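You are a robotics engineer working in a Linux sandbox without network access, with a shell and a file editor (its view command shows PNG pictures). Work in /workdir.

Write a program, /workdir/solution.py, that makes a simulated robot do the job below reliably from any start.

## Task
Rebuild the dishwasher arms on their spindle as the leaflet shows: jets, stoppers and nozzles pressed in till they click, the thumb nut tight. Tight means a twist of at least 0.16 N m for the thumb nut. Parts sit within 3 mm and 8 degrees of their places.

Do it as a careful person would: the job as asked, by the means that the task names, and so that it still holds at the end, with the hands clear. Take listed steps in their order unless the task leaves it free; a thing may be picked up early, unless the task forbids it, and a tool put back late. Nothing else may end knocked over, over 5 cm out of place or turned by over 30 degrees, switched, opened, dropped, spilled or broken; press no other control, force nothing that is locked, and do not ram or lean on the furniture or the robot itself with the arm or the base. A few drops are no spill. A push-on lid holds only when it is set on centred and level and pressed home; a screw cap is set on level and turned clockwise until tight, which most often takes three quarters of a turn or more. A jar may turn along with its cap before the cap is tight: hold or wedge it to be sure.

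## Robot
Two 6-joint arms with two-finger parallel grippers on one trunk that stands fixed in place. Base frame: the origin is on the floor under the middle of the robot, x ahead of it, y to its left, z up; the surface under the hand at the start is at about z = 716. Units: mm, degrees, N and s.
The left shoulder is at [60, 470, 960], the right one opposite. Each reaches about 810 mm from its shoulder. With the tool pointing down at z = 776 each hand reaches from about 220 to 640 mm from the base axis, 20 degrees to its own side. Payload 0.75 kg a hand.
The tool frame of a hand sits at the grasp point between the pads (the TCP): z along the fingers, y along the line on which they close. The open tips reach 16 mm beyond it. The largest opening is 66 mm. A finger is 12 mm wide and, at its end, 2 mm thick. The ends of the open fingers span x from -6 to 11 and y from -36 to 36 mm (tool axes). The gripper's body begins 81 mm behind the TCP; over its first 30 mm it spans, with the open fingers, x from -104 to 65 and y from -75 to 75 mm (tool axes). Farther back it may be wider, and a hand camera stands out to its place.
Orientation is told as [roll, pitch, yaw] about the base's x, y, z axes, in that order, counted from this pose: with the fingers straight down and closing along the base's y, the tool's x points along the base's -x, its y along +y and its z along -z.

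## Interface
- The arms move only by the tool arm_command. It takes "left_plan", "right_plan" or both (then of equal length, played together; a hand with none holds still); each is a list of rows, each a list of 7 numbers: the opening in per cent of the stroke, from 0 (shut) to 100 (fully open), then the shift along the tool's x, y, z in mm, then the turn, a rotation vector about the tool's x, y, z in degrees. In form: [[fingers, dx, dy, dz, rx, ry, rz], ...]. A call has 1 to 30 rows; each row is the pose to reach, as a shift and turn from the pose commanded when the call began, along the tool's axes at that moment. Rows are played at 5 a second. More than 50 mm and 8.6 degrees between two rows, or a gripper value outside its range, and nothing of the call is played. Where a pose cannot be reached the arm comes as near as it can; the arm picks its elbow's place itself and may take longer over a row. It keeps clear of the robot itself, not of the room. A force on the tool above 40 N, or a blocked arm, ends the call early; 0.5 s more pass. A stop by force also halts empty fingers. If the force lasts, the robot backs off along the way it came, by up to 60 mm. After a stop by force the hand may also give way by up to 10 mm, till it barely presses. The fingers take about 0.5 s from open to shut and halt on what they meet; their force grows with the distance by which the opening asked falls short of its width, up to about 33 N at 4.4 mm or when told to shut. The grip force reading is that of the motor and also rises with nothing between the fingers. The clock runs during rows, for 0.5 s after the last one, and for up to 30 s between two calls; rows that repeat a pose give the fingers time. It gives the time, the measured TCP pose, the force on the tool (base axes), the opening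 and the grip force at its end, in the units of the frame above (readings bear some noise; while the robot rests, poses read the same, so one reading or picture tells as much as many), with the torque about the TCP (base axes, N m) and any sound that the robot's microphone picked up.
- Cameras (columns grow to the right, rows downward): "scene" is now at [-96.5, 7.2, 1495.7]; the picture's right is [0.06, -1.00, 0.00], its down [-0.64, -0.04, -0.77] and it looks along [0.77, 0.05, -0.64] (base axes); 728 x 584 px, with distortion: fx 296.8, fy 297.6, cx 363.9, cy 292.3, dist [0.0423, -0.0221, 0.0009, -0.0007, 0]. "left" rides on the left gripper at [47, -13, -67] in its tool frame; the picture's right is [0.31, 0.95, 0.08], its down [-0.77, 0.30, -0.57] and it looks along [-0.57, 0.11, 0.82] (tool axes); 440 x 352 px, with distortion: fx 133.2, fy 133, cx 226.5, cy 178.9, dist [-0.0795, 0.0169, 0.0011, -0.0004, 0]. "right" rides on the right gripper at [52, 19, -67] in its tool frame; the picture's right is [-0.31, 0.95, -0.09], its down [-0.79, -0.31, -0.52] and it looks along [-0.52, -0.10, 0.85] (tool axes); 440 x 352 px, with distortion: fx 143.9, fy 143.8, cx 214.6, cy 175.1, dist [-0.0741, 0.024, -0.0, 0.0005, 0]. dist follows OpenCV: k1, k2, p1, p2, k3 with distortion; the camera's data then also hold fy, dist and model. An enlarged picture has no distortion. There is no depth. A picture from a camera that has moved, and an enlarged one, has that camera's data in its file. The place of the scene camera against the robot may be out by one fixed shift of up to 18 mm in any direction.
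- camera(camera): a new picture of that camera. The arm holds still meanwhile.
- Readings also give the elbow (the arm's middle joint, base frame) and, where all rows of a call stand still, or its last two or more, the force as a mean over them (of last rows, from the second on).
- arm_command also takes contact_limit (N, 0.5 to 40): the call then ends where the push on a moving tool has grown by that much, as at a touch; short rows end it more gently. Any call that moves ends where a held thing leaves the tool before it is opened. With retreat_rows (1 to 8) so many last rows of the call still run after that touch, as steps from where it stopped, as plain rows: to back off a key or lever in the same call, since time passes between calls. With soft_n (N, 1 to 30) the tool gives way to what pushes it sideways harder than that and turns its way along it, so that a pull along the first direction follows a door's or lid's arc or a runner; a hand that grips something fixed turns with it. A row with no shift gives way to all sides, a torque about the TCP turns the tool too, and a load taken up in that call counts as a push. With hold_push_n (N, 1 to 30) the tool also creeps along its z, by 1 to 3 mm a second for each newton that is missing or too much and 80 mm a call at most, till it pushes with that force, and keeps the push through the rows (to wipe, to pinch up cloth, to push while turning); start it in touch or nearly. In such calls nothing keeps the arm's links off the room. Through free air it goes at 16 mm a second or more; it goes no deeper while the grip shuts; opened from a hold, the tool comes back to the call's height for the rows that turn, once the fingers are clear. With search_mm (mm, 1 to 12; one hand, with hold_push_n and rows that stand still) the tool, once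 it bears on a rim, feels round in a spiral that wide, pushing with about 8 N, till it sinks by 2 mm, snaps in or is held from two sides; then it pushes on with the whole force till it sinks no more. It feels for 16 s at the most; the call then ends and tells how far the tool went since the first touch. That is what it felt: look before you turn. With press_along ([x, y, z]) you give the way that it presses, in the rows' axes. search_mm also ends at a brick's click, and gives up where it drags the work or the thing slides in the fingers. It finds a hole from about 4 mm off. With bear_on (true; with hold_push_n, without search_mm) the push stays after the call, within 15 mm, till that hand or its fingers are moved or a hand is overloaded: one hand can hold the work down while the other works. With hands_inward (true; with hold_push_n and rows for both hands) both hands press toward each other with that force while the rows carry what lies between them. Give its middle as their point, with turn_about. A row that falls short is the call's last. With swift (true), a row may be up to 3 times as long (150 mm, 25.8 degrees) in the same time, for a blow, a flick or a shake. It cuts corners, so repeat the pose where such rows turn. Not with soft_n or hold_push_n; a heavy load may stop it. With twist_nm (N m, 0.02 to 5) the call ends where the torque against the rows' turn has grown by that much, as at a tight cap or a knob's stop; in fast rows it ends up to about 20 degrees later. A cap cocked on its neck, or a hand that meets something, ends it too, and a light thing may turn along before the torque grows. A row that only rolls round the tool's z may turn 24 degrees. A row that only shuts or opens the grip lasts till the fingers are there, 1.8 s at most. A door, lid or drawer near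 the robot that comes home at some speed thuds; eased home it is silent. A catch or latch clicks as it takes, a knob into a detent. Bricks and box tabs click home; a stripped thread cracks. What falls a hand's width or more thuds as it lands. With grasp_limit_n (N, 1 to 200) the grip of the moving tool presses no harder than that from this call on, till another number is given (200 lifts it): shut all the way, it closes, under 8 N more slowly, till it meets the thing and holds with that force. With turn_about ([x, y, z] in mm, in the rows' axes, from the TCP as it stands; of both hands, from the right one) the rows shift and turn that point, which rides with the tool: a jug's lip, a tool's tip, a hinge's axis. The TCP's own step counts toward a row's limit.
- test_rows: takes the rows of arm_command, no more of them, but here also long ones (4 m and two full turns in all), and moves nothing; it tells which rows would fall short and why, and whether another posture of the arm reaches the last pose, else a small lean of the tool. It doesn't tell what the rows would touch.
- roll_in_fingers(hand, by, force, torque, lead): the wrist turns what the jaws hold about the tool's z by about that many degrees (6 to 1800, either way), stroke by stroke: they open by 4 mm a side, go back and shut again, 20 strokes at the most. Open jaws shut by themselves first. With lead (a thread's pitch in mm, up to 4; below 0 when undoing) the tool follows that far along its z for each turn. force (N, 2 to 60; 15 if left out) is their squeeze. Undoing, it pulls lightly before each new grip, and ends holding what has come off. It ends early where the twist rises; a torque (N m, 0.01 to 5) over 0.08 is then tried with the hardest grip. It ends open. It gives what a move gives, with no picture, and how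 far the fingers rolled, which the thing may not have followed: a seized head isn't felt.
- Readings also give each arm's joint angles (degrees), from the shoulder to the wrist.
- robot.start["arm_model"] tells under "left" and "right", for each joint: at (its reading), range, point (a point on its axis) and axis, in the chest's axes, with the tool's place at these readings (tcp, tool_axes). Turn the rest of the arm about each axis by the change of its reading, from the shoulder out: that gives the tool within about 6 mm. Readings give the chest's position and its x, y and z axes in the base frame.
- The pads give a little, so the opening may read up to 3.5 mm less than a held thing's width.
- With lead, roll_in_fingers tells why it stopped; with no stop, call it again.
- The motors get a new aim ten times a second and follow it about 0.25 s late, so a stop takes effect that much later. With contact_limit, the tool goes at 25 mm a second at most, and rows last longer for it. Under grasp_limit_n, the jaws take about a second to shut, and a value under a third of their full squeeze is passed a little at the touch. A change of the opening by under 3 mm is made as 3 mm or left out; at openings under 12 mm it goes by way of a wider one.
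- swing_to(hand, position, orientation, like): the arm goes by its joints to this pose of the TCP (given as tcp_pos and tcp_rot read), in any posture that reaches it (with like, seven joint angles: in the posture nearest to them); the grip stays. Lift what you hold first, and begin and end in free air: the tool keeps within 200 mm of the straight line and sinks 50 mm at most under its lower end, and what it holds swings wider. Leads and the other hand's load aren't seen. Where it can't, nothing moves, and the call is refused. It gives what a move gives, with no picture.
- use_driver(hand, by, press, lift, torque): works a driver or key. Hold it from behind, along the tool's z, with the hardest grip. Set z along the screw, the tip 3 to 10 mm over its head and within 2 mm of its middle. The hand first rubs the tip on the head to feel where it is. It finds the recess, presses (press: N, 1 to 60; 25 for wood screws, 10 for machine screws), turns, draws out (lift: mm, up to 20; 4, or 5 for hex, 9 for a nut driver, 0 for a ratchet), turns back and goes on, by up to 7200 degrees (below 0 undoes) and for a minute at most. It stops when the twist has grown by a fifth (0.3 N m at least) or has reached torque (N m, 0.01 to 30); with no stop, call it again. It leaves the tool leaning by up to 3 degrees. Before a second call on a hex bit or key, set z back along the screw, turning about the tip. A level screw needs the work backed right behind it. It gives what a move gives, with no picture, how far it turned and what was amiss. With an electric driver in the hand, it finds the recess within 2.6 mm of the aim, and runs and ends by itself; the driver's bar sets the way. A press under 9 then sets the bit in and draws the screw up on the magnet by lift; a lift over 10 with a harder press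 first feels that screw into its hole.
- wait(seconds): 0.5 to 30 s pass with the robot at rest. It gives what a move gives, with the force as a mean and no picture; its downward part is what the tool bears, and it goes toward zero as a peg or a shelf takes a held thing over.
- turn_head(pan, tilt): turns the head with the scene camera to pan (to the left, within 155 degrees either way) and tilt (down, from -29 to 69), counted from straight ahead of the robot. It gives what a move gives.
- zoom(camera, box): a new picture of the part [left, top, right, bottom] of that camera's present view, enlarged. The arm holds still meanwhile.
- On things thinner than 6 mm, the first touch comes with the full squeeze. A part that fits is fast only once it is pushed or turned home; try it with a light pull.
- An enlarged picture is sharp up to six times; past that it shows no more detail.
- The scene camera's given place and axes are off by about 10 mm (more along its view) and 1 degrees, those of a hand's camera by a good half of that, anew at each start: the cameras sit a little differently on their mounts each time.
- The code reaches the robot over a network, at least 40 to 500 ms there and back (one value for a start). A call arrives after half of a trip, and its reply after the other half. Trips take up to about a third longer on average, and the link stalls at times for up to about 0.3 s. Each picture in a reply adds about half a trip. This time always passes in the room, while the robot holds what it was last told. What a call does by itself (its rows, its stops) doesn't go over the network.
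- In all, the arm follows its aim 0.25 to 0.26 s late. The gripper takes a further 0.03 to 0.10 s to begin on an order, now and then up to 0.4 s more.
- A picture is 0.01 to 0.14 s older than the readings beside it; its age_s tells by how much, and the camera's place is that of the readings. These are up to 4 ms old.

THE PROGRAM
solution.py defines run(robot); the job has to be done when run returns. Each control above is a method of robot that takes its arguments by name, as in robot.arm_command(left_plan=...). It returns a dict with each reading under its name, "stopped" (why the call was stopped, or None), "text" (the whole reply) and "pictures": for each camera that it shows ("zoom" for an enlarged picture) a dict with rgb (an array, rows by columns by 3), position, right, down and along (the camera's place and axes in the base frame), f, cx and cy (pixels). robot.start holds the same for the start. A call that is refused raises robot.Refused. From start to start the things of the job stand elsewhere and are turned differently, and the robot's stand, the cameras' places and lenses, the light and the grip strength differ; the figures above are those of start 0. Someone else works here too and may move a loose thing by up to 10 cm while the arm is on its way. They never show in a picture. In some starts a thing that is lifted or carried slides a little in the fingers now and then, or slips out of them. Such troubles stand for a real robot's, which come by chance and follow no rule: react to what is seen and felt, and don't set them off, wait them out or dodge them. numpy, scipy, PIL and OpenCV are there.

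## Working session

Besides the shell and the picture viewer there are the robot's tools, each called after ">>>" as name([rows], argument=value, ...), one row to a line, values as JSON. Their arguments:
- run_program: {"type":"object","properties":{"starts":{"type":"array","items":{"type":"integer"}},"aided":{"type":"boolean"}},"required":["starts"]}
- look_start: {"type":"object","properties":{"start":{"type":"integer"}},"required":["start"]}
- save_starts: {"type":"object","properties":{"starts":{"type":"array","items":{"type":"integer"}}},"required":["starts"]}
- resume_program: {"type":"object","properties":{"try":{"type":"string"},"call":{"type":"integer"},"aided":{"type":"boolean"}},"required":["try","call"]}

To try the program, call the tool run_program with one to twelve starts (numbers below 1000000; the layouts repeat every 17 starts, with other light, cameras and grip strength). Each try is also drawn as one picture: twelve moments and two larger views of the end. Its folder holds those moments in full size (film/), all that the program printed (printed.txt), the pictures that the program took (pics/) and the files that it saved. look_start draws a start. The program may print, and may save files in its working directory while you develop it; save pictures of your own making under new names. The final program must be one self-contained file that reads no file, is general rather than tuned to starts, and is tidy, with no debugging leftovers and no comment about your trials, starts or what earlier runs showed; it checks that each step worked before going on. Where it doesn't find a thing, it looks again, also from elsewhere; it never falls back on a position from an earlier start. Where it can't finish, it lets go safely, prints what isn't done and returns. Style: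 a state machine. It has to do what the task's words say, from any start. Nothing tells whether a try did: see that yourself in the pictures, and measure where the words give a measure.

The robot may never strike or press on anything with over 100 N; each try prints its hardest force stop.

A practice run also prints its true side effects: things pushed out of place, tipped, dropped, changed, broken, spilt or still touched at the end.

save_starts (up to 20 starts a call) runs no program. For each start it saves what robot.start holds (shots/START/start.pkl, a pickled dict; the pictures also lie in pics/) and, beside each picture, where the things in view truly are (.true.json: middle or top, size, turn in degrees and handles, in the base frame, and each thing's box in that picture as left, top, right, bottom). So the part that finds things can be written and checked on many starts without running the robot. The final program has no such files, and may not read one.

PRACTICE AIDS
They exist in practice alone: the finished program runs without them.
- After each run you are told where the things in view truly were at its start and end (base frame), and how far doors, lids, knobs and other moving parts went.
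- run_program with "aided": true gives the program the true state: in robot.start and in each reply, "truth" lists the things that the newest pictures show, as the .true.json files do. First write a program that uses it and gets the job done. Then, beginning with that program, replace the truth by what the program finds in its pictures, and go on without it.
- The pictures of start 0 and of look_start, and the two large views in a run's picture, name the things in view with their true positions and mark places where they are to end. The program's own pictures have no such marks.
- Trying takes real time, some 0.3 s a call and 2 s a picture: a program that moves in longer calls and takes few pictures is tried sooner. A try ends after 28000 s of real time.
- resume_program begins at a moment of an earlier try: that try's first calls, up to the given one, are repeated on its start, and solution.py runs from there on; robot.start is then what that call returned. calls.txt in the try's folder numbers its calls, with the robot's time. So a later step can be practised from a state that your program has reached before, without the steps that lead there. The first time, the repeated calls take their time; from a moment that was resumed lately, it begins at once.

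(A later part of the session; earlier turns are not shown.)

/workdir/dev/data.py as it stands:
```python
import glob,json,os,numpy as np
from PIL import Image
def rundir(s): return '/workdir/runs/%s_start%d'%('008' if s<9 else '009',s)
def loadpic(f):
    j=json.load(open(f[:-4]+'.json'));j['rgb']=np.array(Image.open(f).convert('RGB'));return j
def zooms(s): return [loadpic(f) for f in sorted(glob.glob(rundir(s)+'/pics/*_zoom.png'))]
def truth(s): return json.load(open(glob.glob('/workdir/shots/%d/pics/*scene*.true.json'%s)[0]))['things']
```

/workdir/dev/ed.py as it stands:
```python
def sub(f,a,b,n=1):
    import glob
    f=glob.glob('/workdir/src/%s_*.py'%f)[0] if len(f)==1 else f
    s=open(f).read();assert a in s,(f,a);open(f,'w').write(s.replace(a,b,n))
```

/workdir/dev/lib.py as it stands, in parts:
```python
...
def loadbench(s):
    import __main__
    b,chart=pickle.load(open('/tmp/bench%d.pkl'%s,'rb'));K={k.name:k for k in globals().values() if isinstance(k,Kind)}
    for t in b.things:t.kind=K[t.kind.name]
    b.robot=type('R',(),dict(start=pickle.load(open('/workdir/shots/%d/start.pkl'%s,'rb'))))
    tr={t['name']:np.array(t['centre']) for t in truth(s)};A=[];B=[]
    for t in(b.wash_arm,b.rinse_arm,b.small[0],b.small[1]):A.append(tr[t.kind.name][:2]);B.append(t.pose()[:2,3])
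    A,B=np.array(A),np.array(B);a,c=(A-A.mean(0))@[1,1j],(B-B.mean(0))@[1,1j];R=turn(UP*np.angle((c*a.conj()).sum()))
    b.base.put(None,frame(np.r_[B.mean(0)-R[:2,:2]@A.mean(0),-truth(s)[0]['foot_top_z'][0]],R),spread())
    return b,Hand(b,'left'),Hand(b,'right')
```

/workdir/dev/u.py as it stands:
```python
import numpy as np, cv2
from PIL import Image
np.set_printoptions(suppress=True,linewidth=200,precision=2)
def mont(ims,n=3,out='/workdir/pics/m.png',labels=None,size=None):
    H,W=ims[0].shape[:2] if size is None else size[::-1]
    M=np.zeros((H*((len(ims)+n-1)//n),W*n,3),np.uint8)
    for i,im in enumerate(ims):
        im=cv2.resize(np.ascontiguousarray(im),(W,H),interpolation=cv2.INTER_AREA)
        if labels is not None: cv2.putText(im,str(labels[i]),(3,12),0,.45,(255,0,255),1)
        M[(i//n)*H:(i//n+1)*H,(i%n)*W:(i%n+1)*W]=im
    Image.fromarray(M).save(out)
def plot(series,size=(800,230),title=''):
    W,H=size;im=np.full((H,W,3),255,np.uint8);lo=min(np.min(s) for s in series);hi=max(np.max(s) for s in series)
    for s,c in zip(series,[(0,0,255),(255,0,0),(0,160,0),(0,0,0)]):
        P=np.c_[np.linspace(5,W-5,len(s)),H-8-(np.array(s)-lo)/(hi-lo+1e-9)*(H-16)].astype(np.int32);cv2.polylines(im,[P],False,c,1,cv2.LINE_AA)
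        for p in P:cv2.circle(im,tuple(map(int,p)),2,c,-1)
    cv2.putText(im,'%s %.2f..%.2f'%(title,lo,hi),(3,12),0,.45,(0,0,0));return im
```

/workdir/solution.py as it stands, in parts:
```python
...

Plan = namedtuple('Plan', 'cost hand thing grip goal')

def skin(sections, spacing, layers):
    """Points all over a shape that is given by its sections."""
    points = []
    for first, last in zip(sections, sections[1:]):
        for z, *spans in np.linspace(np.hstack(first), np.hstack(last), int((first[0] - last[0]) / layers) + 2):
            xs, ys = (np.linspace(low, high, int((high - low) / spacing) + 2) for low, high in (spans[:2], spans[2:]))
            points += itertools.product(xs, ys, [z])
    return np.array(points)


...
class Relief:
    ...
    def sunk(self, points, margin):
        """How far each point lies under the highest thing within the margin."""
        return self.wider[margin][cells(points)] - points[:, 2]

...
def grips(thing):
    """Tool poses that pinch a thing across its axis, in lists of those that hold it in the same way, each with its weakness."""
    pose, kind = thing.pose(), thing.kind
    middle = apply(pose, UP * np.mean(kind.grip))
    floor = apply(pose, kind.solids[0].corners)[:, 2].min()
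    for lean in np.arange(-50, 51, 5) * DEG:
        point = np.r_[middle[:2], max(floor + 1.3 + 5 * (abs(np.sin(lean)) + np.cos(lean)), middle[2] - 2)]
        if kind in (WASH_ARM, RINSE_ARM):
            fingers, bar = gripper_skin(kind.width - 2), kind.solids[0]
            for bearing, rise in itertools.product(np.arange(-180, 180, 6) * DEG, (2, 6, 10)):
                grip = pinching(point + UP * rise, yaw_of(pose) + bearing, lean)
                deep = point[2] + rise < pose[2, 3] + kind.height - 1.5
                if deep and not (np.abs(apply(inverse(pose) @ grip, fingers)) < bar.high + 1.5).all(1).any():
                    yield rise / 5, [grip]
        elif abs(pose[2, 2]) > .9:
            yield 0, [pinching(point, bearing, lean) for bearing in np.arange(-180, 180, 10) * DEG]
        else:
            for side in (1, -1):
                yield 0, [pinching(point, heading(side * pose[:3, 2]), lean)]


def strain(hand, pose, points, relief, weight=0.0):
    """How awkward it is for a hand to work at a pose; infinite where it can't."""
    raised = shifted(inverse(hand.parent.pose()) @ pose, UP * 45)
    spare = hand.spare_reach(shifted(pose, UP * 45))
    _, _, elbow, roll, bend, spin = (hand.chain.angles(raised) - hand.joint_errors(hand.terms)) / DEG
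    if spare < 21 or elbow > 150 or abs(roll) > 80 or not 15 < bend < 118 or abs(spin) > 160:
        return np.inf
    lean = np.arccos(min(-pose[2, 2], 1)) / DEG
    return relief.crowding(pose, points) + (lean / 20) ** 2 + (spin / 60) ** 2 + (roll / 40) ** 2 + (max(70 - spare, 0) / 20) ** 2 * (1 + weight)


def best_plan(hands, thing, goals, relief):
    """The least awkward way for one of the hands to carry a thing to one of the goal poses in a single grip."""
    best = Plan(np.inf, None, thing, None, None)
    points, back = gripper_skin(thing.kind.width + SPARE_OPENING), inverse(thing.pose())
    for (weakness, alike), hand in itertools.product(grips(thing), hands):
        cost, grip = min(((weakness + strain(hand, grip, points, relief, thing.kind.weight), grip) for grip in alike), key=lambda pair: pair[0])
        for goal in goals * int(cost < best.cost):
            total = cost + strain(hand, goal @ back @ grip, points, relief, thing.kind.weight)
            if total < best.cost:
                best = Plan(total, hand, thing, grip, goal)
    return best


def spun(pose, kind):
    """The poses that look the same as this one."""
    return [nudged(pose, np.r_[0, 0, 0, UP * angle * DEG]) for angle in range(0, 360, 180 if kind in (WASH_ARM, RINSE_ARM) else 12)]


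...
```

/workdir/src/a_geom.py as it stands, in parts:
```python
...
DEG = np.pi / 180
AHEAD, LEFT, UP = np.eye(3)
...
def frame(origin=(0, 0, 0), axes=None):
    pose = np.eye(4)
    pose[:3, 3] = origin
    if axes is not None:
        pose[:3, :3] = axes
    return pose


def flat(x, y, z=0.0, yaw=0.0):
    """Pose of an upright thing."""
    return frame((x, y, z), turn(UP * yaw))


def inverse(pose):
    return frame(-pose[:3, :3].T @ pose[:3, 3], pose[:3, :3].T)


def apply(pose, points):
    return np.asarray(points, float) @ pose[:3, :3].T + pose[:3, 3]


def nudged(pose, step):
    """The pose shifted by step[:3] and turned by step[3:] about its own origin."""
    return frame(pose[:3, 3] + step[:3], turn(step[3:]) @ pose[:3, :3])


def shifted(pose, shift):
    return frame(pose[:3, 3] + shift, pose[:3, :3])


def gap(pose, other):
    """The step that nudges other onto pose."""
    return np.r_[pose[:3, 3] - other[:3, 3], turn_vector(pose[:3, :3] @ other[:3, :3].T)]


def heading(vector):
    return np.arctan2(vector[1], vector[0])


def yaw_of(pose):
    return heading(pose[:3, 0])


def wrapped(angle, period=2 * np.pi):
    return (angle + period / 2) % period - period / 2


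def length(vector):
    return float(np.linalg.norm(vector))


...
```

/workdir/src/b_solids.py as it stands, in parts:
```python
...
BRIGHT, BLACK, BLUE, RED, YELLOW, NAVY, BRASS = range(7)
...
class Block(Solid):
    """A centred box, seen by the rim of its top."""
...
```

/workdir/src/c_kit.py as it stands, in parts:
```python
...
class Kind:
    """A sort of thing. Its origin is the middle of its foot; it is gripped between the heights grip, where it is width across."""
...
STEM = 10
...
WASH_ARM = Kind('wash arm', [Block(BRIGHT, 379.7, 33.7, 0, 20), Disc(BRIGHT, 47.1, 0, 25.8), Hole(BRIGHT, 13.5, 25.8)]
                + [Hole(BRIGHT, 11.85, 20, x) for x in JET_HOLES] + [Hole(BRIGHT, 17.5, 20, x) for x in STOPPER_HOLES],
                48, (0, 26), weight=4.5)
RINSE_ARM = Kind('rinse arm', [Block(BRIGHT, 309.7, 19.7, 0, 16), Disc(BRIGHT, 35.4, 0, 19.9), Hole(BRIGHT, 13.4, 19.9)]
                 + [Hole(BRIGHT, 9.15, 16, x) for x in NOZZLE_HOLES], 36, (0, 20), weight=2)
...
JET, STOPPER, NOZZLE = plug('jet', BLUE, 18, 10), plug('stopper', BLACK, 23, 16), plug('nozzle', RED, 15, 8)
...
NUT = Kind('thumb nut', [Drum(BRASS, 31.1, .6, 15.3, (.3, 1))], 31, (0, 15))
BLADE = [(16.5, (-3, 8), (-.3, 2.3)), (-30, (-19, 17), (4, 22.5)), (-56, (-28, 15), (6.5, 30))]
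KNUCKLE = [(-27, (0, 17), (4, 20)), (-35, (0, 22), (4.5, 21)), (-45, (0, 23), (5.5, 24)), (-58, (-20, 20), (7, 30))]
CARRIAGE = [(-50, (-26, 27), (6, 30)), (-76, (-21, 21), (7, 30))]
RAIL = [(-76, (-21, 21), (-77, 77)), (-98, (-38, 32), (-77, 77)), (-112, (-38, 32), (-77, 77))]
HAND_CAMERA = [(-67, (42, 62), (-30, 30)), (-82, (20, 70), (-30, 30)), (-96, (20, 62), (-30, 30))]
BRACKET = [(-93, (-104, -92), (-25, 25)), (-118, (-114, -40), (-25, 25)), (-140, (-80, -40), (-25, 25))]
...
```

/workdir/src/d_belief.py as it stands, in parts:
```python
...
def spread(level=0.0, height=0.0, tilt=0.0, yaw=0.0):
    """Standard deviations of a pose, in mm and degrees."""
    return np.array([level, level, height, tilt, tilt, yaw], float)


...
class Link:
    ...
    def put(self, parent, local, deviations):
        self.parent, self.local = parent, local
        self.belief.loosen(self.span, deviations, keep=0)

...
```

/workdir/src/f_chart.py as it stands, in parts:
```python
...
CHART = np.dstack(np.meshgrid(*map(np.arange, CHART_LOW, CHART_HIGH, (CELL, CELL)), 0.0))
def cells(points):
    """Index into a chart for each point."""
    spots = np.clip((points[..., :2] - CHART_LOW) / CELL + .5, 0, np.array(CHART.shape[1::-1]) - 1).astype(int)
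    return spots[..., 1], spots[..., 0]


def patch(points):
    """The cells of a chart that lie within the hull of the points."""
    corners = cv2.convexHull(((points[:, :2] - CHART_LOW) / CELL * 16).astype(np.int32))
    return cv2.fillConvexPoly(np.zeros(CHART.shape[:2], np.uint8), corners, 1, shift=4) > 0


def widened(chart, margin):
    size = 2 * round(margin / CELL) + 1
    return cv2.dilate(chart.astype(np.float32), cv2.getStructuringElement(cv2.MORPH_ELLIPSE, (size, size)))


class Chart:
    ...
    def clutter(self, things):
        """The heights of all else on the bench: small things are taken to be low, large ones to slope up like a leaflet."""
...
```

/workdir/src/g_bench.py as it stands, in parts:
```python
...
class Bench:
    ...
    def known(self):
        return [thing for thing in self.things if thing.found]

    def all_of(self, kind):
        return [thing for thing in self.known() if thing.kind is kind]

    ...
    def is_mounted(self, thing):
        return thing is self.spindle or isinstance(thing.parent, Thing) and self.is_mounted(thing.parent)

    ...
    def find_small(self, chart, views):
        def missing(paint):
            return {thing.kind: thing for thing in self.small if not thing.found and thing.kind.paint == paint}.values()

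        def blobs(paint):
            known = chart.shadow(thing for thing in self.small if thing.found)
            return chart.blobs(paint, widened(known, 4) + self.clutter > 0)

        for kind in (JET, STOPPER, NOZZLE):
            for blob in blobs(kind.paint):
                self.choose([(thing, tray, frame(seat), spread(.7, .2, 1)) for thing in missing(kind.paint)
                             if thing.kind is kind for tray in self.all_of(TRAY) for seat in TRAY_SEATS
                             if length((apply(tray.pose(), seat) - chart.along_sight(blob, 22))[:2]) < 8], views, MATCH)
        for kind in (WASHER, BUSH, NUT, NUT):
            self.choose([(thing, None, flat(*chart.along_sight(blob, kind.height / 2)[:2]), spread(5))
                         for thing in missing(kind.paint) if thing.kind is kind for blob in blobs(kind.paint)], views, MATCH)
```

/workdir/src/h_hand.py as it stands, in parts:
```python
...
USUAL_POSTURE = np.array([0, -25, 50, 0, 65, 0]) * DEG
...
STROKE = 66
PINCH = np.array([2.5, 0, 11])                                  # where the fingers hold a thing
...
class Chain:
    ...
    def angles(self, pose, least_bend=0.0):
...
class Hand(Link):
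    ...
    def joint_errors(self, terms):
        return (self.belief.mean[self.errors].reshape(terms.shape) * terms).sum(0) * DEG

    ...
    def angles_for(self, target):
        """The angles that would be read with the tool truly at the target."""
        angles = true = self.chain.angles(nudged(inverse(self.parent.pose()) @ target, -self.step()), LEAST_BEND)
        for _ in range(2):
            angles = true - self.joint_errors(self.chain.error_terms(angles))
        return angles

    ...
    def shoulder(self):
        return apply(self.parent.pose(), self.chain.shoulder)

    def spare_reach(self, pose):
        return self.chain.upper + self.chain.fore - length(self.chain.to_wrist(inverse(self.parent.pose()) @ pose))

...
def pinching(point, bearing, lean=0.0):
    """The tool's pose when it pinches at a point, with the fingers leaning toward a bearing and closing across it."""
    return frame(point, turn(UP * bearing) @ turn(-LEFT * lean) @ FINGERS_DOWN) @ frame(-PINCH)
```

```bash
cd /workdir/dev; cat t8.py; cat t3.py; python3 - <<'E'
from lib import *
print(sorted(map(int,os.listdir('/workdir/shots'))))
print({(t['name'],t['tilt'],tuple(t['size'])) for s in map(int,os.listdir('/workdir/shots')) for t in truth(s)})
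E
```

```text
from lib import *
from scipy.optimize import least_squares
for s in():
    b,chart=pickle.load(open('/tmp/bench%d.pkl'%s,'rb'));v=View(zooms(s)[3],b.camera,[]);T=b.camera.pose()
    g=v.rgb.mean(2).clip(0,255).astype(np.uint8);L=cv2.createLineSegmentDetector().detect(g)[0][:,0];d=L[:,2:]-L[:,:2];ln=np.hypot(*d.T)
    ray=lambda p:np.c_[(p-v.centre)/v.focal,np.ones(len(p))]@T[:3,:3].T
    k=(ln>50)&(abs(d[:,1])>2*abs(d[:,0]));N=unit(np.cross(ray(L[k,:2]),ray(L[k,2:])))*ln[k,None];w=np.ones(len(N))
    for i in range(10):u=np.linalg.svd(N*w[:,None])[2][2];w=1/np.sqrt(1+(N@u/.3)**2)
    print(s,'leaflet lean',np.degrees(np.arccos(abs(u[2]))))
N={0:(542,-362,589,286),1:(630,-313,542,283),2:(508,-494,583,166),3:(518,-399,498,339),4:(696,171,597,175),5:(448,139,583,248),6:(569,-407,532,197),7:(561,124,582,221),8:(577,202,556,293),9:(538,126,538,192),10:(562,-386,560,198),11:(524,55,594,186),12:(474,171,530,175),13:(578,103,543,189),14:(645,-403,614,256),15:(647,122,588,206),16:(584,-387,541,362)}
R=[]
for s,n in N.items():
    b,chart=pickle.load(open('/tmp/bench%d.pkl'%s,'rb'));views=[View(z,b.camera,[]) for z in zooms(s)[:3]];row=[]
    for j in(0,1):
        p=chart.along_sight(np.r_[n[2*j:2*j+2],16.],9);v=max(views,key=lambda v:v.project(p)[1]);x=np.r_[p[:2],31+j,16,1+j];z0=3*(1-j)
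        eye=v.camera.pose()[:3,3]-[p[0],p[1],0]
        def pts(x):
            r=Drum(0,31+j,z0,16,(.3,1+j)).outline(eye,1);P,Tn,No=(np.vstack([a[i] for a in r]) for i in range(3))
            rad=np.hypot(P[:,0],P[:,1]);top=P[:,2]>15.9;sh=(P[:,2]>14.9-j)&~top
            Q=P.copy();Q[:,:2]*=((rad+(x[2]-31-j)/2-top*(x[4]-1-j))/rad)[:,None];Q[:,2]+=(top|sh)*(x[3]-16)-sh*(x[4]-1-j)
            return Q+[x[0],x[1],0],Tn,No
        for reach in(5,3,2):
            P,Tn,No=pts(x);uv=v.project(P)[0];nn=unit(v.project(P+.01*Tn)[0]-uv)[:,::-1]*(1,-1);nn*=np.sign(((v.project(P+.01*No)[0]-uv)*nn).sum(1))[:,None]
            e,c=v.nearest_edges(Outline(uv,nn,np.full(len(uv),BRASS),0,0),reach)
            x=least_squares(lambda x:np.r_[c*(((v.project(pts(x)[0])[0]-uv)*nn).sum(1)-e),(x[4]-1-j)*10],x,loss='soft_l1',f_scale=.5).x
        low=(P[:,2]<z0+.5)&(nn[:,1]>.6);G=lambda k:cv2.remap(v.light,(uv+nn*k)[low][None].astype(np.float32),None,1)[0,:,1].mean()
        row+=[*x[2:4],G(2.2)/G(14)]
    R.append(row)
R=np.array(R);print(R.mean(0),R.min(0),R.max(0),(R[:,3:]-R[:,:3]).min(0),sep='\n')
print(R.T)
import os;os.environ['OPENBLAS_NUM_THREADS']='1'
from lib import *
import lib
lib.TILES[:]=[(0,0)]*3
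ims=[]
for s in map(int,sys.argv[1:]):
    t0=time.time();z=zooms(s)[:3];b=Bench(None);b.camera.local=camera_pose(z[0]);it=iter(z)
    b.view_of=lambda p:View(next(it),b.camera,b.things)
    chart,views=b.survey()
    sc={}
    for t in b.things: sc.setdefault(t.kind.name,[]).append(t)
    print(s,'%.0fs'%(time.time()-t0),' '.join(k[:4]+':'+('/'.join('%.2f'%v for v in min(t.score for t in ts)) if all(t.found for t in ts) else 'MISSING%d'%sum(not t.found for t in ts)) for k,ts in sc.items()),'z %.0f'%(-b.base.pose()[2,3]-truth(s)[0]['foot_top_z'][0]))
    ims+=[drawv(v,k=1) for v in views]
    del b.view_of
    b.things_kinds=None;pickle.dump((b,chart),open('/tmp/bench%d.pkl'%s,'wb'))
mont(ims[:3],3)
[0, 1, 2, 3, 4, 5, 6, 7, 8, 9, 10, 11, 12, 13, 14, 15, 16]
{('wash arm', 0, (380.0, 48.0, 26.0)), ('spacer bush', 0, (24.0, 24.0, 16.0)), ('rinse arm', 0, (310.0, 36.0, 20.0)), ('clean-out stopper', 0, (23.0, 23.0, 22.0)), ('thrust washer', 0, (34.0, 34.0, 6.0)), ('rinse nozzle', 0, (15.0, 15.0, 22.0)), ('wash jet', 0, (18.0, 18.0, 22.0))}
```

```bash
cd /workdir; python3 - <<'E'
import sys;sys.path.insert(0,'/workdir/dev')
from ed import sub
sub('c',"head, (STEM, 22))","head, (STEM + 2, 22))")
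sub('c',"24, (0, 16))","24, (2, 16))")
sub('c',"31, (0, 15))","31, (4, 16))")
sub('c',"TRAY = Kind('tray', [Block(BRIGHT, 126, 80, 0, 16)])","RACK = Kind('rack', [Block(BRIGHT, 126, 80, 0, 16)], weight=1.5)")
sub('d','''    def loosen(self, deviations):
        self.belief''','''    def level(self, deviations):
        """Takes the frame to lie level again, at the height where it was put."""
        offset = self.offset()
        self.put(self.parent, flat(*offset[:2, 3], self.local[2, 3], yaw_of(offset)), deviations)

    def rides_on(self, link):
        return self is link or bool(self.parent) and self.parent.rides_on(link)

    def loosen(self, deviations):
        self.belief''')
sub('g','''    def is_mounted(self, thing):
        return thing is self.spindle or isinstance(thing.parent, Thing) and self.is_mounted(thing.parent)

''','')
sub('g',"not self.is_mounted(thing)","not thing.rides_on(self.spindle)")
sub('g',"        self.things = []\n","        self.things, self.fingers = [], []\n")
sub('g',"self.camera, self.things)","self.camera, self.things + self.fingers)")
sub('h',"        self.angles = USUAL_POSTURE\n        self.opening = STROKE\n","        bench.fingers += self.fingers.values()\n        self.angles, self.opening, self.heard = USUAL_POSTURE, STROKE, ''\n")
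sub('h',"        for side, finger in self.fingers.items():\n","        self.heard += reply.get('heard') or ''\n        for side, finger in self.fingers.items():\n")
sub('h',"self.bench.things + list(self.fingers.values()))","self.bench.things + self.bench.fingers)")
E
sed -i 's/TRAY_SEATS/RACK_SEATS/g;s/TRAY/RACK/g;s/\btray\b/rack/g' src/*.py
cat > src/i_plan.py <<'E'
# ---------------------------------------------------------------- choosing grips and places

SPARE_OPENING = 11
NEAREST = 290       # nothing is set down nearer to the robot

Plan = namedtuple('Plan', 'cost hand thing grip goal')


def skin(sections, spacing, layers):
    """Points all over a shape that is given by its sections."""
    points = []
    for first, last in zip(sections, sections[1:]):
        for z, *spans in np.linspace(np.hstack(first), np.hstack(last), int((first[0] - last[0]) / layers) + 2):
            xs, ys = (np.linspace(low, high, int((high - low) / spacing) + 2) for low, high in (spans[:2], spans[2:]))
            points += itertools.product(xs, ys, [z])
    return np.array(points)


FINGER_SKIN = np.vstack([skin(BLADE, 10, 3), skin(KNUCKLE, 12, 12), skin(CARRIAGE, 12, 14)])
BODY_SKIN = np.vstack([skin(part, 11, 16) for part in (RAIL, HAND_CAMERA, BRACKET)])


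def gripper_skin(opening):
    finger = FINGER_SKIN + LEFT * opening / 2
    return np.vstack([finger, finger * (1, -1, 1), BODY_SKIN])


def thing_skin(kind):
    return np.vstack([*np.linspace(kind.corners * (0, 1, 1), kind.corners, 12), kind.corners * (1, .3, 1)])


class Relief:
    """The height of all that stands on the bench, but for one thing, and of a hand that rests on it."""
    MARGINS = {2: np.inf, 6: 3, 14: .7}     # what it costs to come nearer than so many mm

    def __init__(self, bench, skip=None, hand=None):
        self.heights = bench.clutter.copy()
        for thing in bench.known():
            for solid in thing.kind.bodies * (not thing.rides_on(skip)):
                corners = apply(thing.pose(), solid.corners)
                self.heights = np.maximum(self.heights, patch(corners) * corners[:, 2].max())
        if hand:
            for points, margin in ((gripper_skin(hand.width), 6), (BODY_SKIN, 22)):
                points, heights = apply(hand.pose(), points), np.zeros_like(self.heights)
                np.maximum.at(heights, cells(points), points[:, 2])
                self.heights = np.maximum(self.heights, widened(heights, margin))
        self.wider = {margin: widened(self.heights, margin) for margin in self.MARGINS}

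    def sunk(self, points, margin):
        """How far each point lies under the highest thing within the margin."""
        return self.wider[margin][cells(points)] - points[:, 2]

    def crowding(self, pose, points):
        placed, headroom = apply(pose, points), np.clip(-points[:, 2] / 50, 0, 1)
        return next((cost for margin, cost in self.MARGINS.items() if (self.sunk(placed, margin) + margin * headroom > 0).any()), 0)

    def free_spot(self, hands):
        """A clear place for a small thing, in easy reach of the hands."""
        spots = CHART[(CHART[..., 0] >= NEAREST) & (widened(self.heights, 50) == 0)]
        return frame(spots[np.max([np.linalg.norm(spots - hand.shoulder(), axis=1) for hand in hands], 0).argmin()])


def pinch_height(floor, lean):
    """How high leaning fingers pinch when their tips are just clear of a floor."""
    return floor + 1.3 + 5 * (abs(np.sin(lean)) + np.cos(lean))


def grips(thing):
    """Tool poses that pinch a thing across its axis, in lists of those that hold it in the same way, each with its weakness."""
    pose, kind = thing.pose(), thing.kind
    ends = apply(pose, np.outer(kind.grip, UP))
    middle, floor = ends.mean(0), ends[:, 2].min() - kind.width / 2 * length(pose[:2, 2])
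    for lean in np.arange(-50, 51, 5) * DEG:
        point = np.r_[middle[:2], max(pinch_height(floor, lean), middle[2] - 2)]
        if kind in (WASH_ARM, RINSE_ARM):
            fingers, bar = gripper_skin(kind.width - 2), kind.solids[0]
            for bearing, rise in itertools.product(np.arange(-180, 180, 6) * DEG, (2, 6, 10)):
                grip = pinching(point + UP * rise, yaw_of(pose) + bearing, lean)
                deep = point[2] + rise < pose[2, 3] + kind.height - 1.5
                if deep and not (np.abs(apply(inverse(pose) @ grip, fingers)) < bar.high + 1.5).all(1).any():
                    yield rise / 5, [grip]
        elif abs(pose[2, 2]) > .9:
            centred = frame(AHEAD * PINCH * (kind is NUT and not lean))
            yield 0, [pinching(point, bearing, lean) @ centred for bearing in np.arange(-180, 180, 10) * DEG]
        else:
            for side in (1, -1):
                yield 0, [pinching(point, heading(side * pose[:3, 2]), lean)]


def strain(hand, pose, points, relief, weight=0.0):
    """How awkward it is for a hand to work at a pose; infinite where it can't."""
    raised = shifted(inverse(hand.parent.pose()) @ pose, UP * 45)
    spare = hand.spare_reach(shifted(pose, UP * 45))
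    _, _, elbow, roll, bend, spin = (hand.chain.angles(raised) - hand.joint_errors(hand.terms)) / DEG
    if spare < 21 or elbow > 150 or abs(roll) > 80 or not 15 < bend < 118 or abs(spin) > 160:
        return np.inf
    stretch = (max(70 - spare, 0) / 20) ** 2 * (1 + weight)
    return relief.crowding(pose, points) + (lean_of(pose) / (20 * DEG)) ** 2 + (spin / 60) ** 2 + (roll / 40) ** 2 + stretch


def best_plan(hands, thing, goals, relief, most_lean=np.pi):
    """The least awkward way for one of the hands to carry a thing to one of the goal poses in a single grip."""
    best = Plan(np.inf, None, thing, None, None)
    points, back = gripper_skin(thing.kind.width + SPARE_OPENING), inverse(thing.pose())
    for (weakness, alike), hand in itertools.product(grips(thing), hands):
        if lean_of(alike[0]) <= most_lean:
            costs = [weakness + strain(hand, grip, points, relief, thing.kind.weight) for grip in alike]
            cost, grip = min(costs), alike[np.argmin(costs)]
            for goal in goals * int(cost < best.cost):
                total = cost + strain(hand, goal @ back @ grip, points, relief, thing.kind.weight)
                if total < best.cost:
                    best = Plan(total, hand, thing, grip, goal)
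    return best


def spun(pose, kind):
    """The poses that look the same as this one."""
    return [nudged(pose, np.r_[0, 0, 0, UP * angle * DEG]) for angle in range(0, 360, 180 if kind in (WASH_ARM, RINSE_ARM) else 12)]


def way_cost(way, kind, relief):
    """How long and how narrow a way over the bench top is for a thing."""
    points, cost = thing_skin(kind) + UP, 0
    for first, last in zip(way, way[1:]):
        step = gap(last, first)
        narrow = [min(relief.crowding(nudged(first, step * share), points), 20) for share in np.linspace(.1, 1, 10)]
        cost += (length(step[:3]) / 150 + length(step[3:]) / 2) * (1 + np.mean(narrow))
    return cost


def ways(start, goal):
    """Ways from one pose to another: straight, or by the near edge of the bench."""
    yield [start, goal]
    for share in (.15, .5, .85):
        between = nudged(start, gap(goal, start) * share)
        yield [start, shifted(between, AHEAD * (NEAREST - between[0, 3])), goal]


def bearing_on(rack_pose, end):
    """The tool's pose when shut fingers bear on a rack, leaning over one of its ends."""
    lean = 45 * DEG
    return rack_pose @ pinching(end * .6 + UP * pinch_height(RACK.height, lean), heading(-end), lean)


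E
python3 - <<'E'
import sys;sys.path.insert(0,'/workdir/dev')
from ed import sub
sub('a','''def wrapped(''','''def lean_of(pose):
    """How far the fingers of a tool point from straight down."""
    return np.arccos(np.clip(-pose[2, 2], -1, 1))


def wrapped(''')
sub('/workdir/dev/lib.py',"t.kind=K[t.kind.name]","t.kind=K[t.kind.name.replace('tray','rack')]\n    b.fingers=[]")
E
cat > dev/t11.py <<'E'
import os;os.environ['OPENBLAS_NUM_THREADS']='1'
from lib import *
b,L,R=loadbench(15);rack=b.all_of(STOPPER)[0].parent;end=np.mean([t.local[:3,3] for t in b.all_of(STOPPER)],0)*[1,1,0]
b.wash_arm.put(b.spindle,frame(UP*41),spread())
for y,yaw,k,lean in[(-100,90,.6,45),(-100,70,.6,45),(-100,110,.6,45),(-40,90,.6,45),(-40,70,.6,50),(-100,80,1.1,55),(-100,80,1.4,55)]:
    rack.put(None,flat(300,y,0,yaw*DEG-heading(end)),spread());lean*=DEG
    H=rack.pose()@pinching(end*k+UP*pinch_height(16,lean),heading(-end),lean);L.width=0
    o=[]
    for t in b.all_of(JET):
        if t.parent is rack:
            L.pose=lambda:H;p=best_plan([R],t,spun(b.wash_arm.pose()@frame((95,0,10)),JET),Relief(b,t,L))
            o.append('%s %.1f'%(t.local[:2,3],p.cost)+(' lean %.0f spin %.0f'%(lean_of(p.grip)/DEG,R.angles_for(p.grip)[5]/DEG) if p.hand else ''))
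    print(y,yaw,k,'holder %.1f'%strain(L,H,gripper_skin(0),Relief(b)),*o,sep=' | ')
E
cd dev; python3 t11.py
```

```text
-100 | 90 | 0.6 | holder inf | [  0. -22.] inf | [ 45. -22.] 9.1 lean 35 spin 42 | [ 0. 22.] inf | [45. 22.] 3.7 lean 20 spin 50
-100 | 70 | 0.6 | holder inf | [  0. -22.] inf | [ 45. -22.] inf | [ 0. 22.] inf | [45. 22.] 4.4 lean 20 spin 62
-100 | 110 | 0.6 | holder inf | [  0. -22.] inf | [ 45. -22.] 4.8 lean 20 spin 68 | [ 0. 22.] inf | [45. 22.] 4.3 lean 20 spin 64
-40 | 90 | 0.6 | holder inf | [  0. -22.] inf | [ 45. -22.] 7.9 lean 20 spin 87 | [ 0. 22.] inf | [45. 22.] 3.9 lean 20 spin 57
-40 | 70 | 0.6 | holder inf | [  0. -22.] inf | [ 45. -22.] inf | [ 0. 22.] 12.3 lean 30 spin 91 | [45. 22.] 4.3 lean 15 spin 86
-100 | 80 | 1.1 | holder inf | [  0. -22.] 10.0 lean 30 spin 57 | [ 45. -22.] 1.9 lean 10 spin 48 | [ 0. 22.] 4.2 lean 20 spin 61 | [45. 22.] 0.1 lean 0 spin 15
-100 | 80 | 1.4 | holder inf | [  0. -22.] 7.0 lean 20 spin 70 | [ 45. -22.] 1.9 lean 10 spin 48 | [ 0. 22.] 3.3 lean 10 spin 82 | [45. 22.] 0.1 lean 0 spin 15
```

```bash
cd /workdir && ls src dev && wc -l src/* && cat src/a_*.py src/b_*.py src/c_*.py
```

```text
dev:
an1.py
an2.py
base0.py
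build.sh
data.py
debug.py
ed.py
jd.py
jd2.py
kin0.py
lg
lib.py
mont.py
off.py
off1.py
off2.py
off3.py
off4.py
off5.py
off6.py
ortho0.py
pic.py
replay.py
resume.sh
sm
t1.py
t10.py
t11.py
t2.py
t3.py
t4.py
t5.py
t6.py
t7.py
t8.py
t9.py
tr.py
u.py
x1.py
x2.py
x3.py
x4.py
x5.py
x6.py
x7.py
x8.py

src:
a_geom.py
b_solids.py
c_kit.py
d_belief.py
e_view.py
f_chart.py
g_bench.py
h_hand.py
i_plan.py
j_moves.py
k_job.py
   86 src/a_geom.py
  167 src/b_solids.py
   50 src/c_kit.py
   95 src/d_belief.py
  166 src/e_view.py
  110 src/f_chart.py
  115 src/g_bench.py
  223 src/h_hand.py
  144 src/i_plan.py
   97 src/j_moves.py
  124 src/k_job.py
 1377 total
import itertools
from collections import Counter, namedtuple
from enum import Enum

import cv2
import numpy as np
from scipy import ndimage
from scipy.spatial import ConvexHull
from scipy.spatial.transform import Rotation

# ---------------------------------------------------------------- geometry

DEG = np.pi / 180
AHEAD, LEFT, UP = np.eye(3)
FINGERS_DOWN = np.diag([-1.0, 1.0, -1.0])


def turn(vector):
    """Rotation matrix of a rotation vector."""
    return cv2.Rodrigues(np.asarray(vector, float))[0]


def turn_vector(matrix):
    return Rotation.from_matrix(matrix).as_rotvec()


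def frame(origin=(0, 0, 0), axes=None):
    pose = np.eye(4)
    pose[:3, 3] = origin
    if axes is not None:
        pose[:3, :3] = axes
    return pose


def flat(x, y, z=0.0, yaw=0.0):
    """Pose of an upright thing."""
    return frame((x, y, z), turn(UP * yaw))


def inverse(pose):
    return frame(-pose[:3, :3].T @ pose[:3, 3], pose[:3, :3].T)


def apply(pose, points):
    return np.asarray(points, float) @ pose[:3, :3].T + pose[:3, 3]


def nudged(pose, step):
    """The pose shifted by step[:3] and turned by step[3:] about its own origin."""
    return frame(pose[:3, 3] + step[:3], turn(step[3:]) @ pose[:3, :3])


def shifted(pose, shift):
    return frame(pose[:3, 3] + shift, pose[:3, :3])


def gap(pose, other):
    """The step that nudges other onto pose."""
    return np.r_[pose[:3, 3] - other[:3, 3], turn_vector(pose[:3, :3] @ other[:3, :3].T)]


def heading(vector):
    return np.arctan2(vector[1], vector[0])


def yaw_of(pose):
    return heading(pose[:3, 0])


def lean_of(pose):
    """How far the fingers of a tool point from straight down."""
    return np.arccos(np.clip(-pose[2, 2], -1, 1))


def wrapped(angle, period=2 * np.pi):
    return (angle + period / 2) % period - period / 2


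def length(vector):
    return float(np.linalg.norm(vector))


def unit(vectors):
    return vectors / np.maximum(np.linalg.norm(vectors, axis=-1, keepdims=True), 1e-9)


# ---------------------------------------------------------------- solids and their outlines

# For each paint, the mix of red, green, blue and warmth that is higher inside an outline than outside.
BRIGHT, BLACK, BLUE, RED, YELLOW, NAVY, BRASS = range(7)
PAINT_MIX = np.array([[.5, 0, .5, 0], [-.4, -.5, -.3, 0], [-.8, 0, .6, 0], [.6, -.8, 0, 0], [.8, 0, -.8, 0],
                      [-.3, -1, 1, 0], [0, 0, 0, 1]], np.float32)


def ring(radius, spacing):
    """Outward and tangent directions round a level circle."""
    count = int(np.clip(2 * np.pi * radius / spacing, 12, 72))
    angles = (np.arange(count) + .5) * 2 * np.pi / count
    outward = np.c_[np.cos(angles), np.sin(angles), np.zeros(count)]
    return outward, np.cross(UP, outward)


def slab_span(start, rays, low, high):
    """Where rays enter and leave the range low..high of one coordinate."""
    rays = np.where(np.abs(rays) < 1e-9, 1e-9, rays)
    first, second = (low - start) / rays, (high - start) / rays
    return np.minimum(first, second), np.maximum(first, second)


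class Solid:
    """A convex piece of a thing, in the thing's frame."""
    paint, bevels, corners = BLACK, (0.0, 0.0), None

    def outline(self, eye, spacing):
        """The edges to look for from the eye: runs of points, tangents and outward directions."""
        return []

    def hides(self, eye, rays, grow):
        """Where rays from the eye enter and leave the solid, grown by so much."""
        return np.ones(len(rays)), np.zeros(len(rays))


class Block(Solid):
    """A centred box, seen by the rim of its top."""

    def __init__(self, paint, long, wide, bottom, top):
        self.paint = paint
        self.low, self.high = np.array([-long / 2, -wide / 2, bottom]), np.array([long / 2, wide / 2, top])
        self.corners = np.array(list(itertools.product(*zip(self.low, self.high))))

    def outline(self, eye, spacing):
        parts = []
        for axis, side in itertools.product((0, 1), (-1, 1)):
            along, outward = np.eye(3)[axis], side * np.eye(3)[1 - axis]
            half = self.high[axis] - 1.5
            steps = np.linspace(-half, half, int(np.clip(2 * half / spacing, 3, 130)))
            points = outward * self.high[1 - axis] + UP * self.high[2] + steps[:, None] * along
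            parts.append((points, np.tile(along, (len(steps), 1)), np.tile(outward, (len(steps), 1))))
        return parts

    def hides(self, eye, rays, grow):
        spans = [slab_span(eye[i], rays[:, i], self.low[i] - grow, self.high[i] + grow) for i in range(3)]
        return np.max([s[0] for s in spans], 0), np.min([s[1] for s in spans], 0)


class Slab(Block):
    """A painted box, seen by its silhouette."""

    def outline(self, eye, spacing):
        return [(points - UP * (self.high - self.low) * ((eye - points[0]) @ outward[0] > 0), tangents, outward)
                for points, tangents, outward in super().outline(eye, spacing)]


class Post(Solid):
    """An upright cylinder that only hides what is behind it."""

    def __init__(self, paint, diameter, bottom, top, x=0.0, y=0.0):
        self.paint, self.radius, self.bottom, self.top = paint, diameter / 2, bottom, top
        self.centre = np.array([x, y, 0.0])
        self.corners = np.vstack([self.centre + ring(self.radius, 5)[0] * self.radius + UP * z for z in (bottom, top)])

    def hides(self, eye, rays, grow):
        offset = (eye - self.centre)[:2]
        a = (rays[:, :2] ** 2).sum(1) + 1e-9
        b = rays[:, :2] @ offset
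        square = b * b - a * (offset @ offset - (self.radius + grow) ** 2)
        root = np.where(square > 0, np.sqrt(np.abs(square)), -1.0)
        enter, leave = slab_span(eye[2], rays[:, 2], self.bottom - grow, self.top + grow)
        return np.maximum(enter, (-b - root) / a), np.minimum(leave, (-b + root) / a)


class Disc(Post):
    """A cylinder with mirroring sides, seen by the rim of its top."""

    def outline(self, eye, spacing):
        outward, tangents = ring(self.radius, spacing)
        return [(self.centre + outward * self.radius + UP * self.top, tangents, outward)]


class Drum(Post):
    """A painted cylinder with bevelled ends, seen by its silhouette."""

    def __init__(self, paint, diameter, bottom, top, bevels=(0.0, 0.0)):
        super().__init__(paint, diameter, bottom, top)
        self.bevels = bevels

    def outline(self, eye, spacing):
        outward, tangents = ring(self.radius, spacing)
        (lower, upper), r = self.bevels, self.radius
        corners = [(r - lower, self.bottom), (r, self.bottom + lower), (r, self.top - upper), (r - upper, self.top)]
        faces = [(0, -1), (1, -1), (1, 0), (1, 1), (0, 1)]
        parts = []
        for (radius, z), before, after in zip(corners, faces, faces[1:]):
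            points = outward * radius + UP * z
            normals = [outward * side + UP * rise for side, rise in (before, after)]
            facing = [((eye - points) * normal).sum(1) > 0 for normal in normals]
            edge = facing[0] != facing[1]
            parts.append((points[edge], tangents[edge], unit(normals[0] + normals[1])[edge]))
        away = length(eye[:2])
        if away > 1.5 * r:
            low, high = self.bottom + lower, self.top - upper
            count = int(np.clip((high - low) * away / length(eye) / spacing, 1, 12))
            heights = low + (np.arange(count) + .5) / count * (high - low)
            for side in (-1, 1):
                normal = turn(UP * (heading(eye) + side * np.arccos(r / away)))[:, 0]
                parts.append((normal * r + heights[:, None] * UP, np.tile(UP, (count, 1)), np.tile(normal, (count, 1))))
        return parts


class Hole(Solid):
    """The mouth of a bore in a top face."""

    def __init__(self, paint, diameter, z, x=0.0):
        self.paint, self.radius, self.centre = paint, diameter / 2, np.array([x, 0.0, z])

    def outline(self, eye, spacing):
        if eye[2] <= self.centre[2]:
            return []
        outward, tangents = ring(self.radius, spacing)
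        return [(self.centre + outward * self.radius, tangents, -outward)]



class Hull(Solid):
    """The hull of rectangles, each given as its z, its span in x and its span in y."""

    def __init__(self, sections, side=1):
        self.side = side
        self.corners = np.array([(x, side * y, z) for z, xs, ys in sections for x in xs for y in ys], float)
        self.planes = ConvexHull(self.corners).equations

    def hides(self, eye, rays, grow):
        speed = rays @ self.planes[:, :3].T + 1e-9
        cross = (grow - self.planes @ np.r_[eye, 1]) / speed
        return np.where(speed < 0, cross, -np.inf).max(1), np.where(speed > 0, cross, np.inf).min(1)


class Blade(Hull):
    """The tapered end of a finger, seen by three of its edges."""

    def outline(self, eye, spacing):
        edges = [((7.46, 1.87, 16), (.202, .44, -1), (1, 1, 0), 2, 30)]
        if self.side * eye[1] < -6:
            edges += [((-2.46, -.07, 16), (-.354, .098, -1), (-1, 0, 0), 2, 40),
                      ((2.5, -.07, 16), (.5, 0, 0), (0, 0, 1), -7, 7)]
        mirror = np.array([1, self.side, 1])
        parts = []
        for origin, along, outward, first, last in edges:
            points = origin + np.arange(first, last + .1, 2)[:, None] * along
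            parts.append(tuple(np.broadcast_to(v, points.shape) * mirror for v in (points, along, outward)))
        return parts


# ---------------------------------------------------------------- the kit and the gripper (mm)

class Kind:
    """A sort of thing. Its origin is the middle of its foot; it is gripped between the heights grip, where it is width across."""

    def __init__(self, name, solids, width=0.0, grip=(0, 0), weight=0.0):
        self.name, self.solids, self.width, self.grip, self.weight = name, solids, width, grip, weight
        self.paint = solids[0].paint
        self.bodies = [solid for solid in solids if solid.corners is not None]
        self.corners = np.vstack([solid.corners for solid in self.bodies])
        self.height = self.corners[:, 2].max()


STEM = 10


def plug(name, paint, head, stem):
    return Kind(name, [Drum(paint, head, STEM, 22, (0, 1.5)), Drum(paint, stem, 0, STEM, (1, 0))], head, (STEM + 2, 22))


def mirrored(*places):
    return [side * place for place in places for side in (-1, 1)]


JET_HOLES, STOPPER_HOLES, NOZZLE_HOLES = mirrored(55, 95, 135), mirrored(174), mirrored(75, 140)
RACK_SEATS = [(x, y, 16 - STEM) for x in (-45, 0, 45) for y in mirrored(22)]

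SPINDLE = Kind('spindle', [Slab(NAVY, 109.5, 69.5, .3, 7.7), Disc(BRIGHT, 39.2, 7.6, 35), Post(BRIGHT, 13, 35, 105),
                           Disc(BRIGHT, 5.8, 35, 112.6)]
               + [Disc(BRIGHT, 8.9, 7.6, 12.4, x, y) for x in mirrored(43) for y in mirrored(24)])
WASH_ARM = Kind('wash arm', [Block(BRIGHT, 379.7, 33.7, 0, 20), Disc(BRIGHT, 47.1, 0, 25.8), Hole(BRIGHT, 13.5, 25.8)]
                + [Hole(BRIGHT, 11.85, 20, x) for x in JET_HOLES] + [Hole(BRIGHT, 17.5, 20, x) for x in STOPPER_HOLES],
                48, (0, 26), weight=4.5)
RINSE_ARM = Kind('rinse arm', [Block(BRIGHT, 309.7, 19.7, 0, 16), Disc(BRIGHT, 35.4, 0, 19.9), Hole(BRIGHT, 13.4, 19.9)]
                 + [Hole(BRIGHT, 9.15, 16, x) for x in NOZZLE_HOLES], 36, (0, 20), weight=2)
RACK = Kind('rack', [Block(BRIGHT, 126, 80, 0, 16)], weight=1.5)
JET, STOPPER, NOZZLE = plug('jet', BLUE, 18, 10), plug('stopper', BLACK, 23, 16), plug('nozzle', RED, 15, 8)
WASHER = Kind('thrust washer', [Drum(YELLOW, 34, 0, 6, (.6, .6)), Hole(YELLOW, 13.3, 6)], 34, (0, 6))
BUSH = Kind('spacer bush', [Drum(BLACK, 24, 0, 16, (.5, .5))], 24, (2, 16))
NUT = Kind('thumb nut', [Drum(BRASS, 31.1, .6, 15.3, (.3, 1))], 31, (4, 16))

BLADE = [(16.5, (-3, 8), (-.3, 2.3)), (-30, (-19, 17), (4, 22.5)), (-56, (-28, 15), (6.5, 30))]
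KNUCKLE = [(-27, (0, 17), (4, 20)), (-35, (0, 22), (4.5, 21)), (-45, (0, 23), (5.5, 24)), (-58, (-20, 20), (7, 30))]
CARRIAGE = [(-50, (-26, 27), (6, 30)), (-76, (-21, 21), (7, 30))]
RAIL = [(-76, (-21, 21), (-77, 77)), (-98, (-38, 32), (-77, 77)), (-112, (-38, 32), (-77, 77))]
HAND_CAMERA = [(-67, (42, 62), (-30, 30)), (-82, (20, 70), (-30, 30)), (-96, (20, 62), (-30, 30))]
BRACKET = [(-93, (-104, -92), (-25, 25)), (-118, (-114, -40), (-25, 25)), (-140, (-80, -40), (-25, 25))]
FINGERS = {side: Kind('finger', [Blade(BLADE, side), Hull(KNUCKLE, side)]) for side in (-1, 1)}
```

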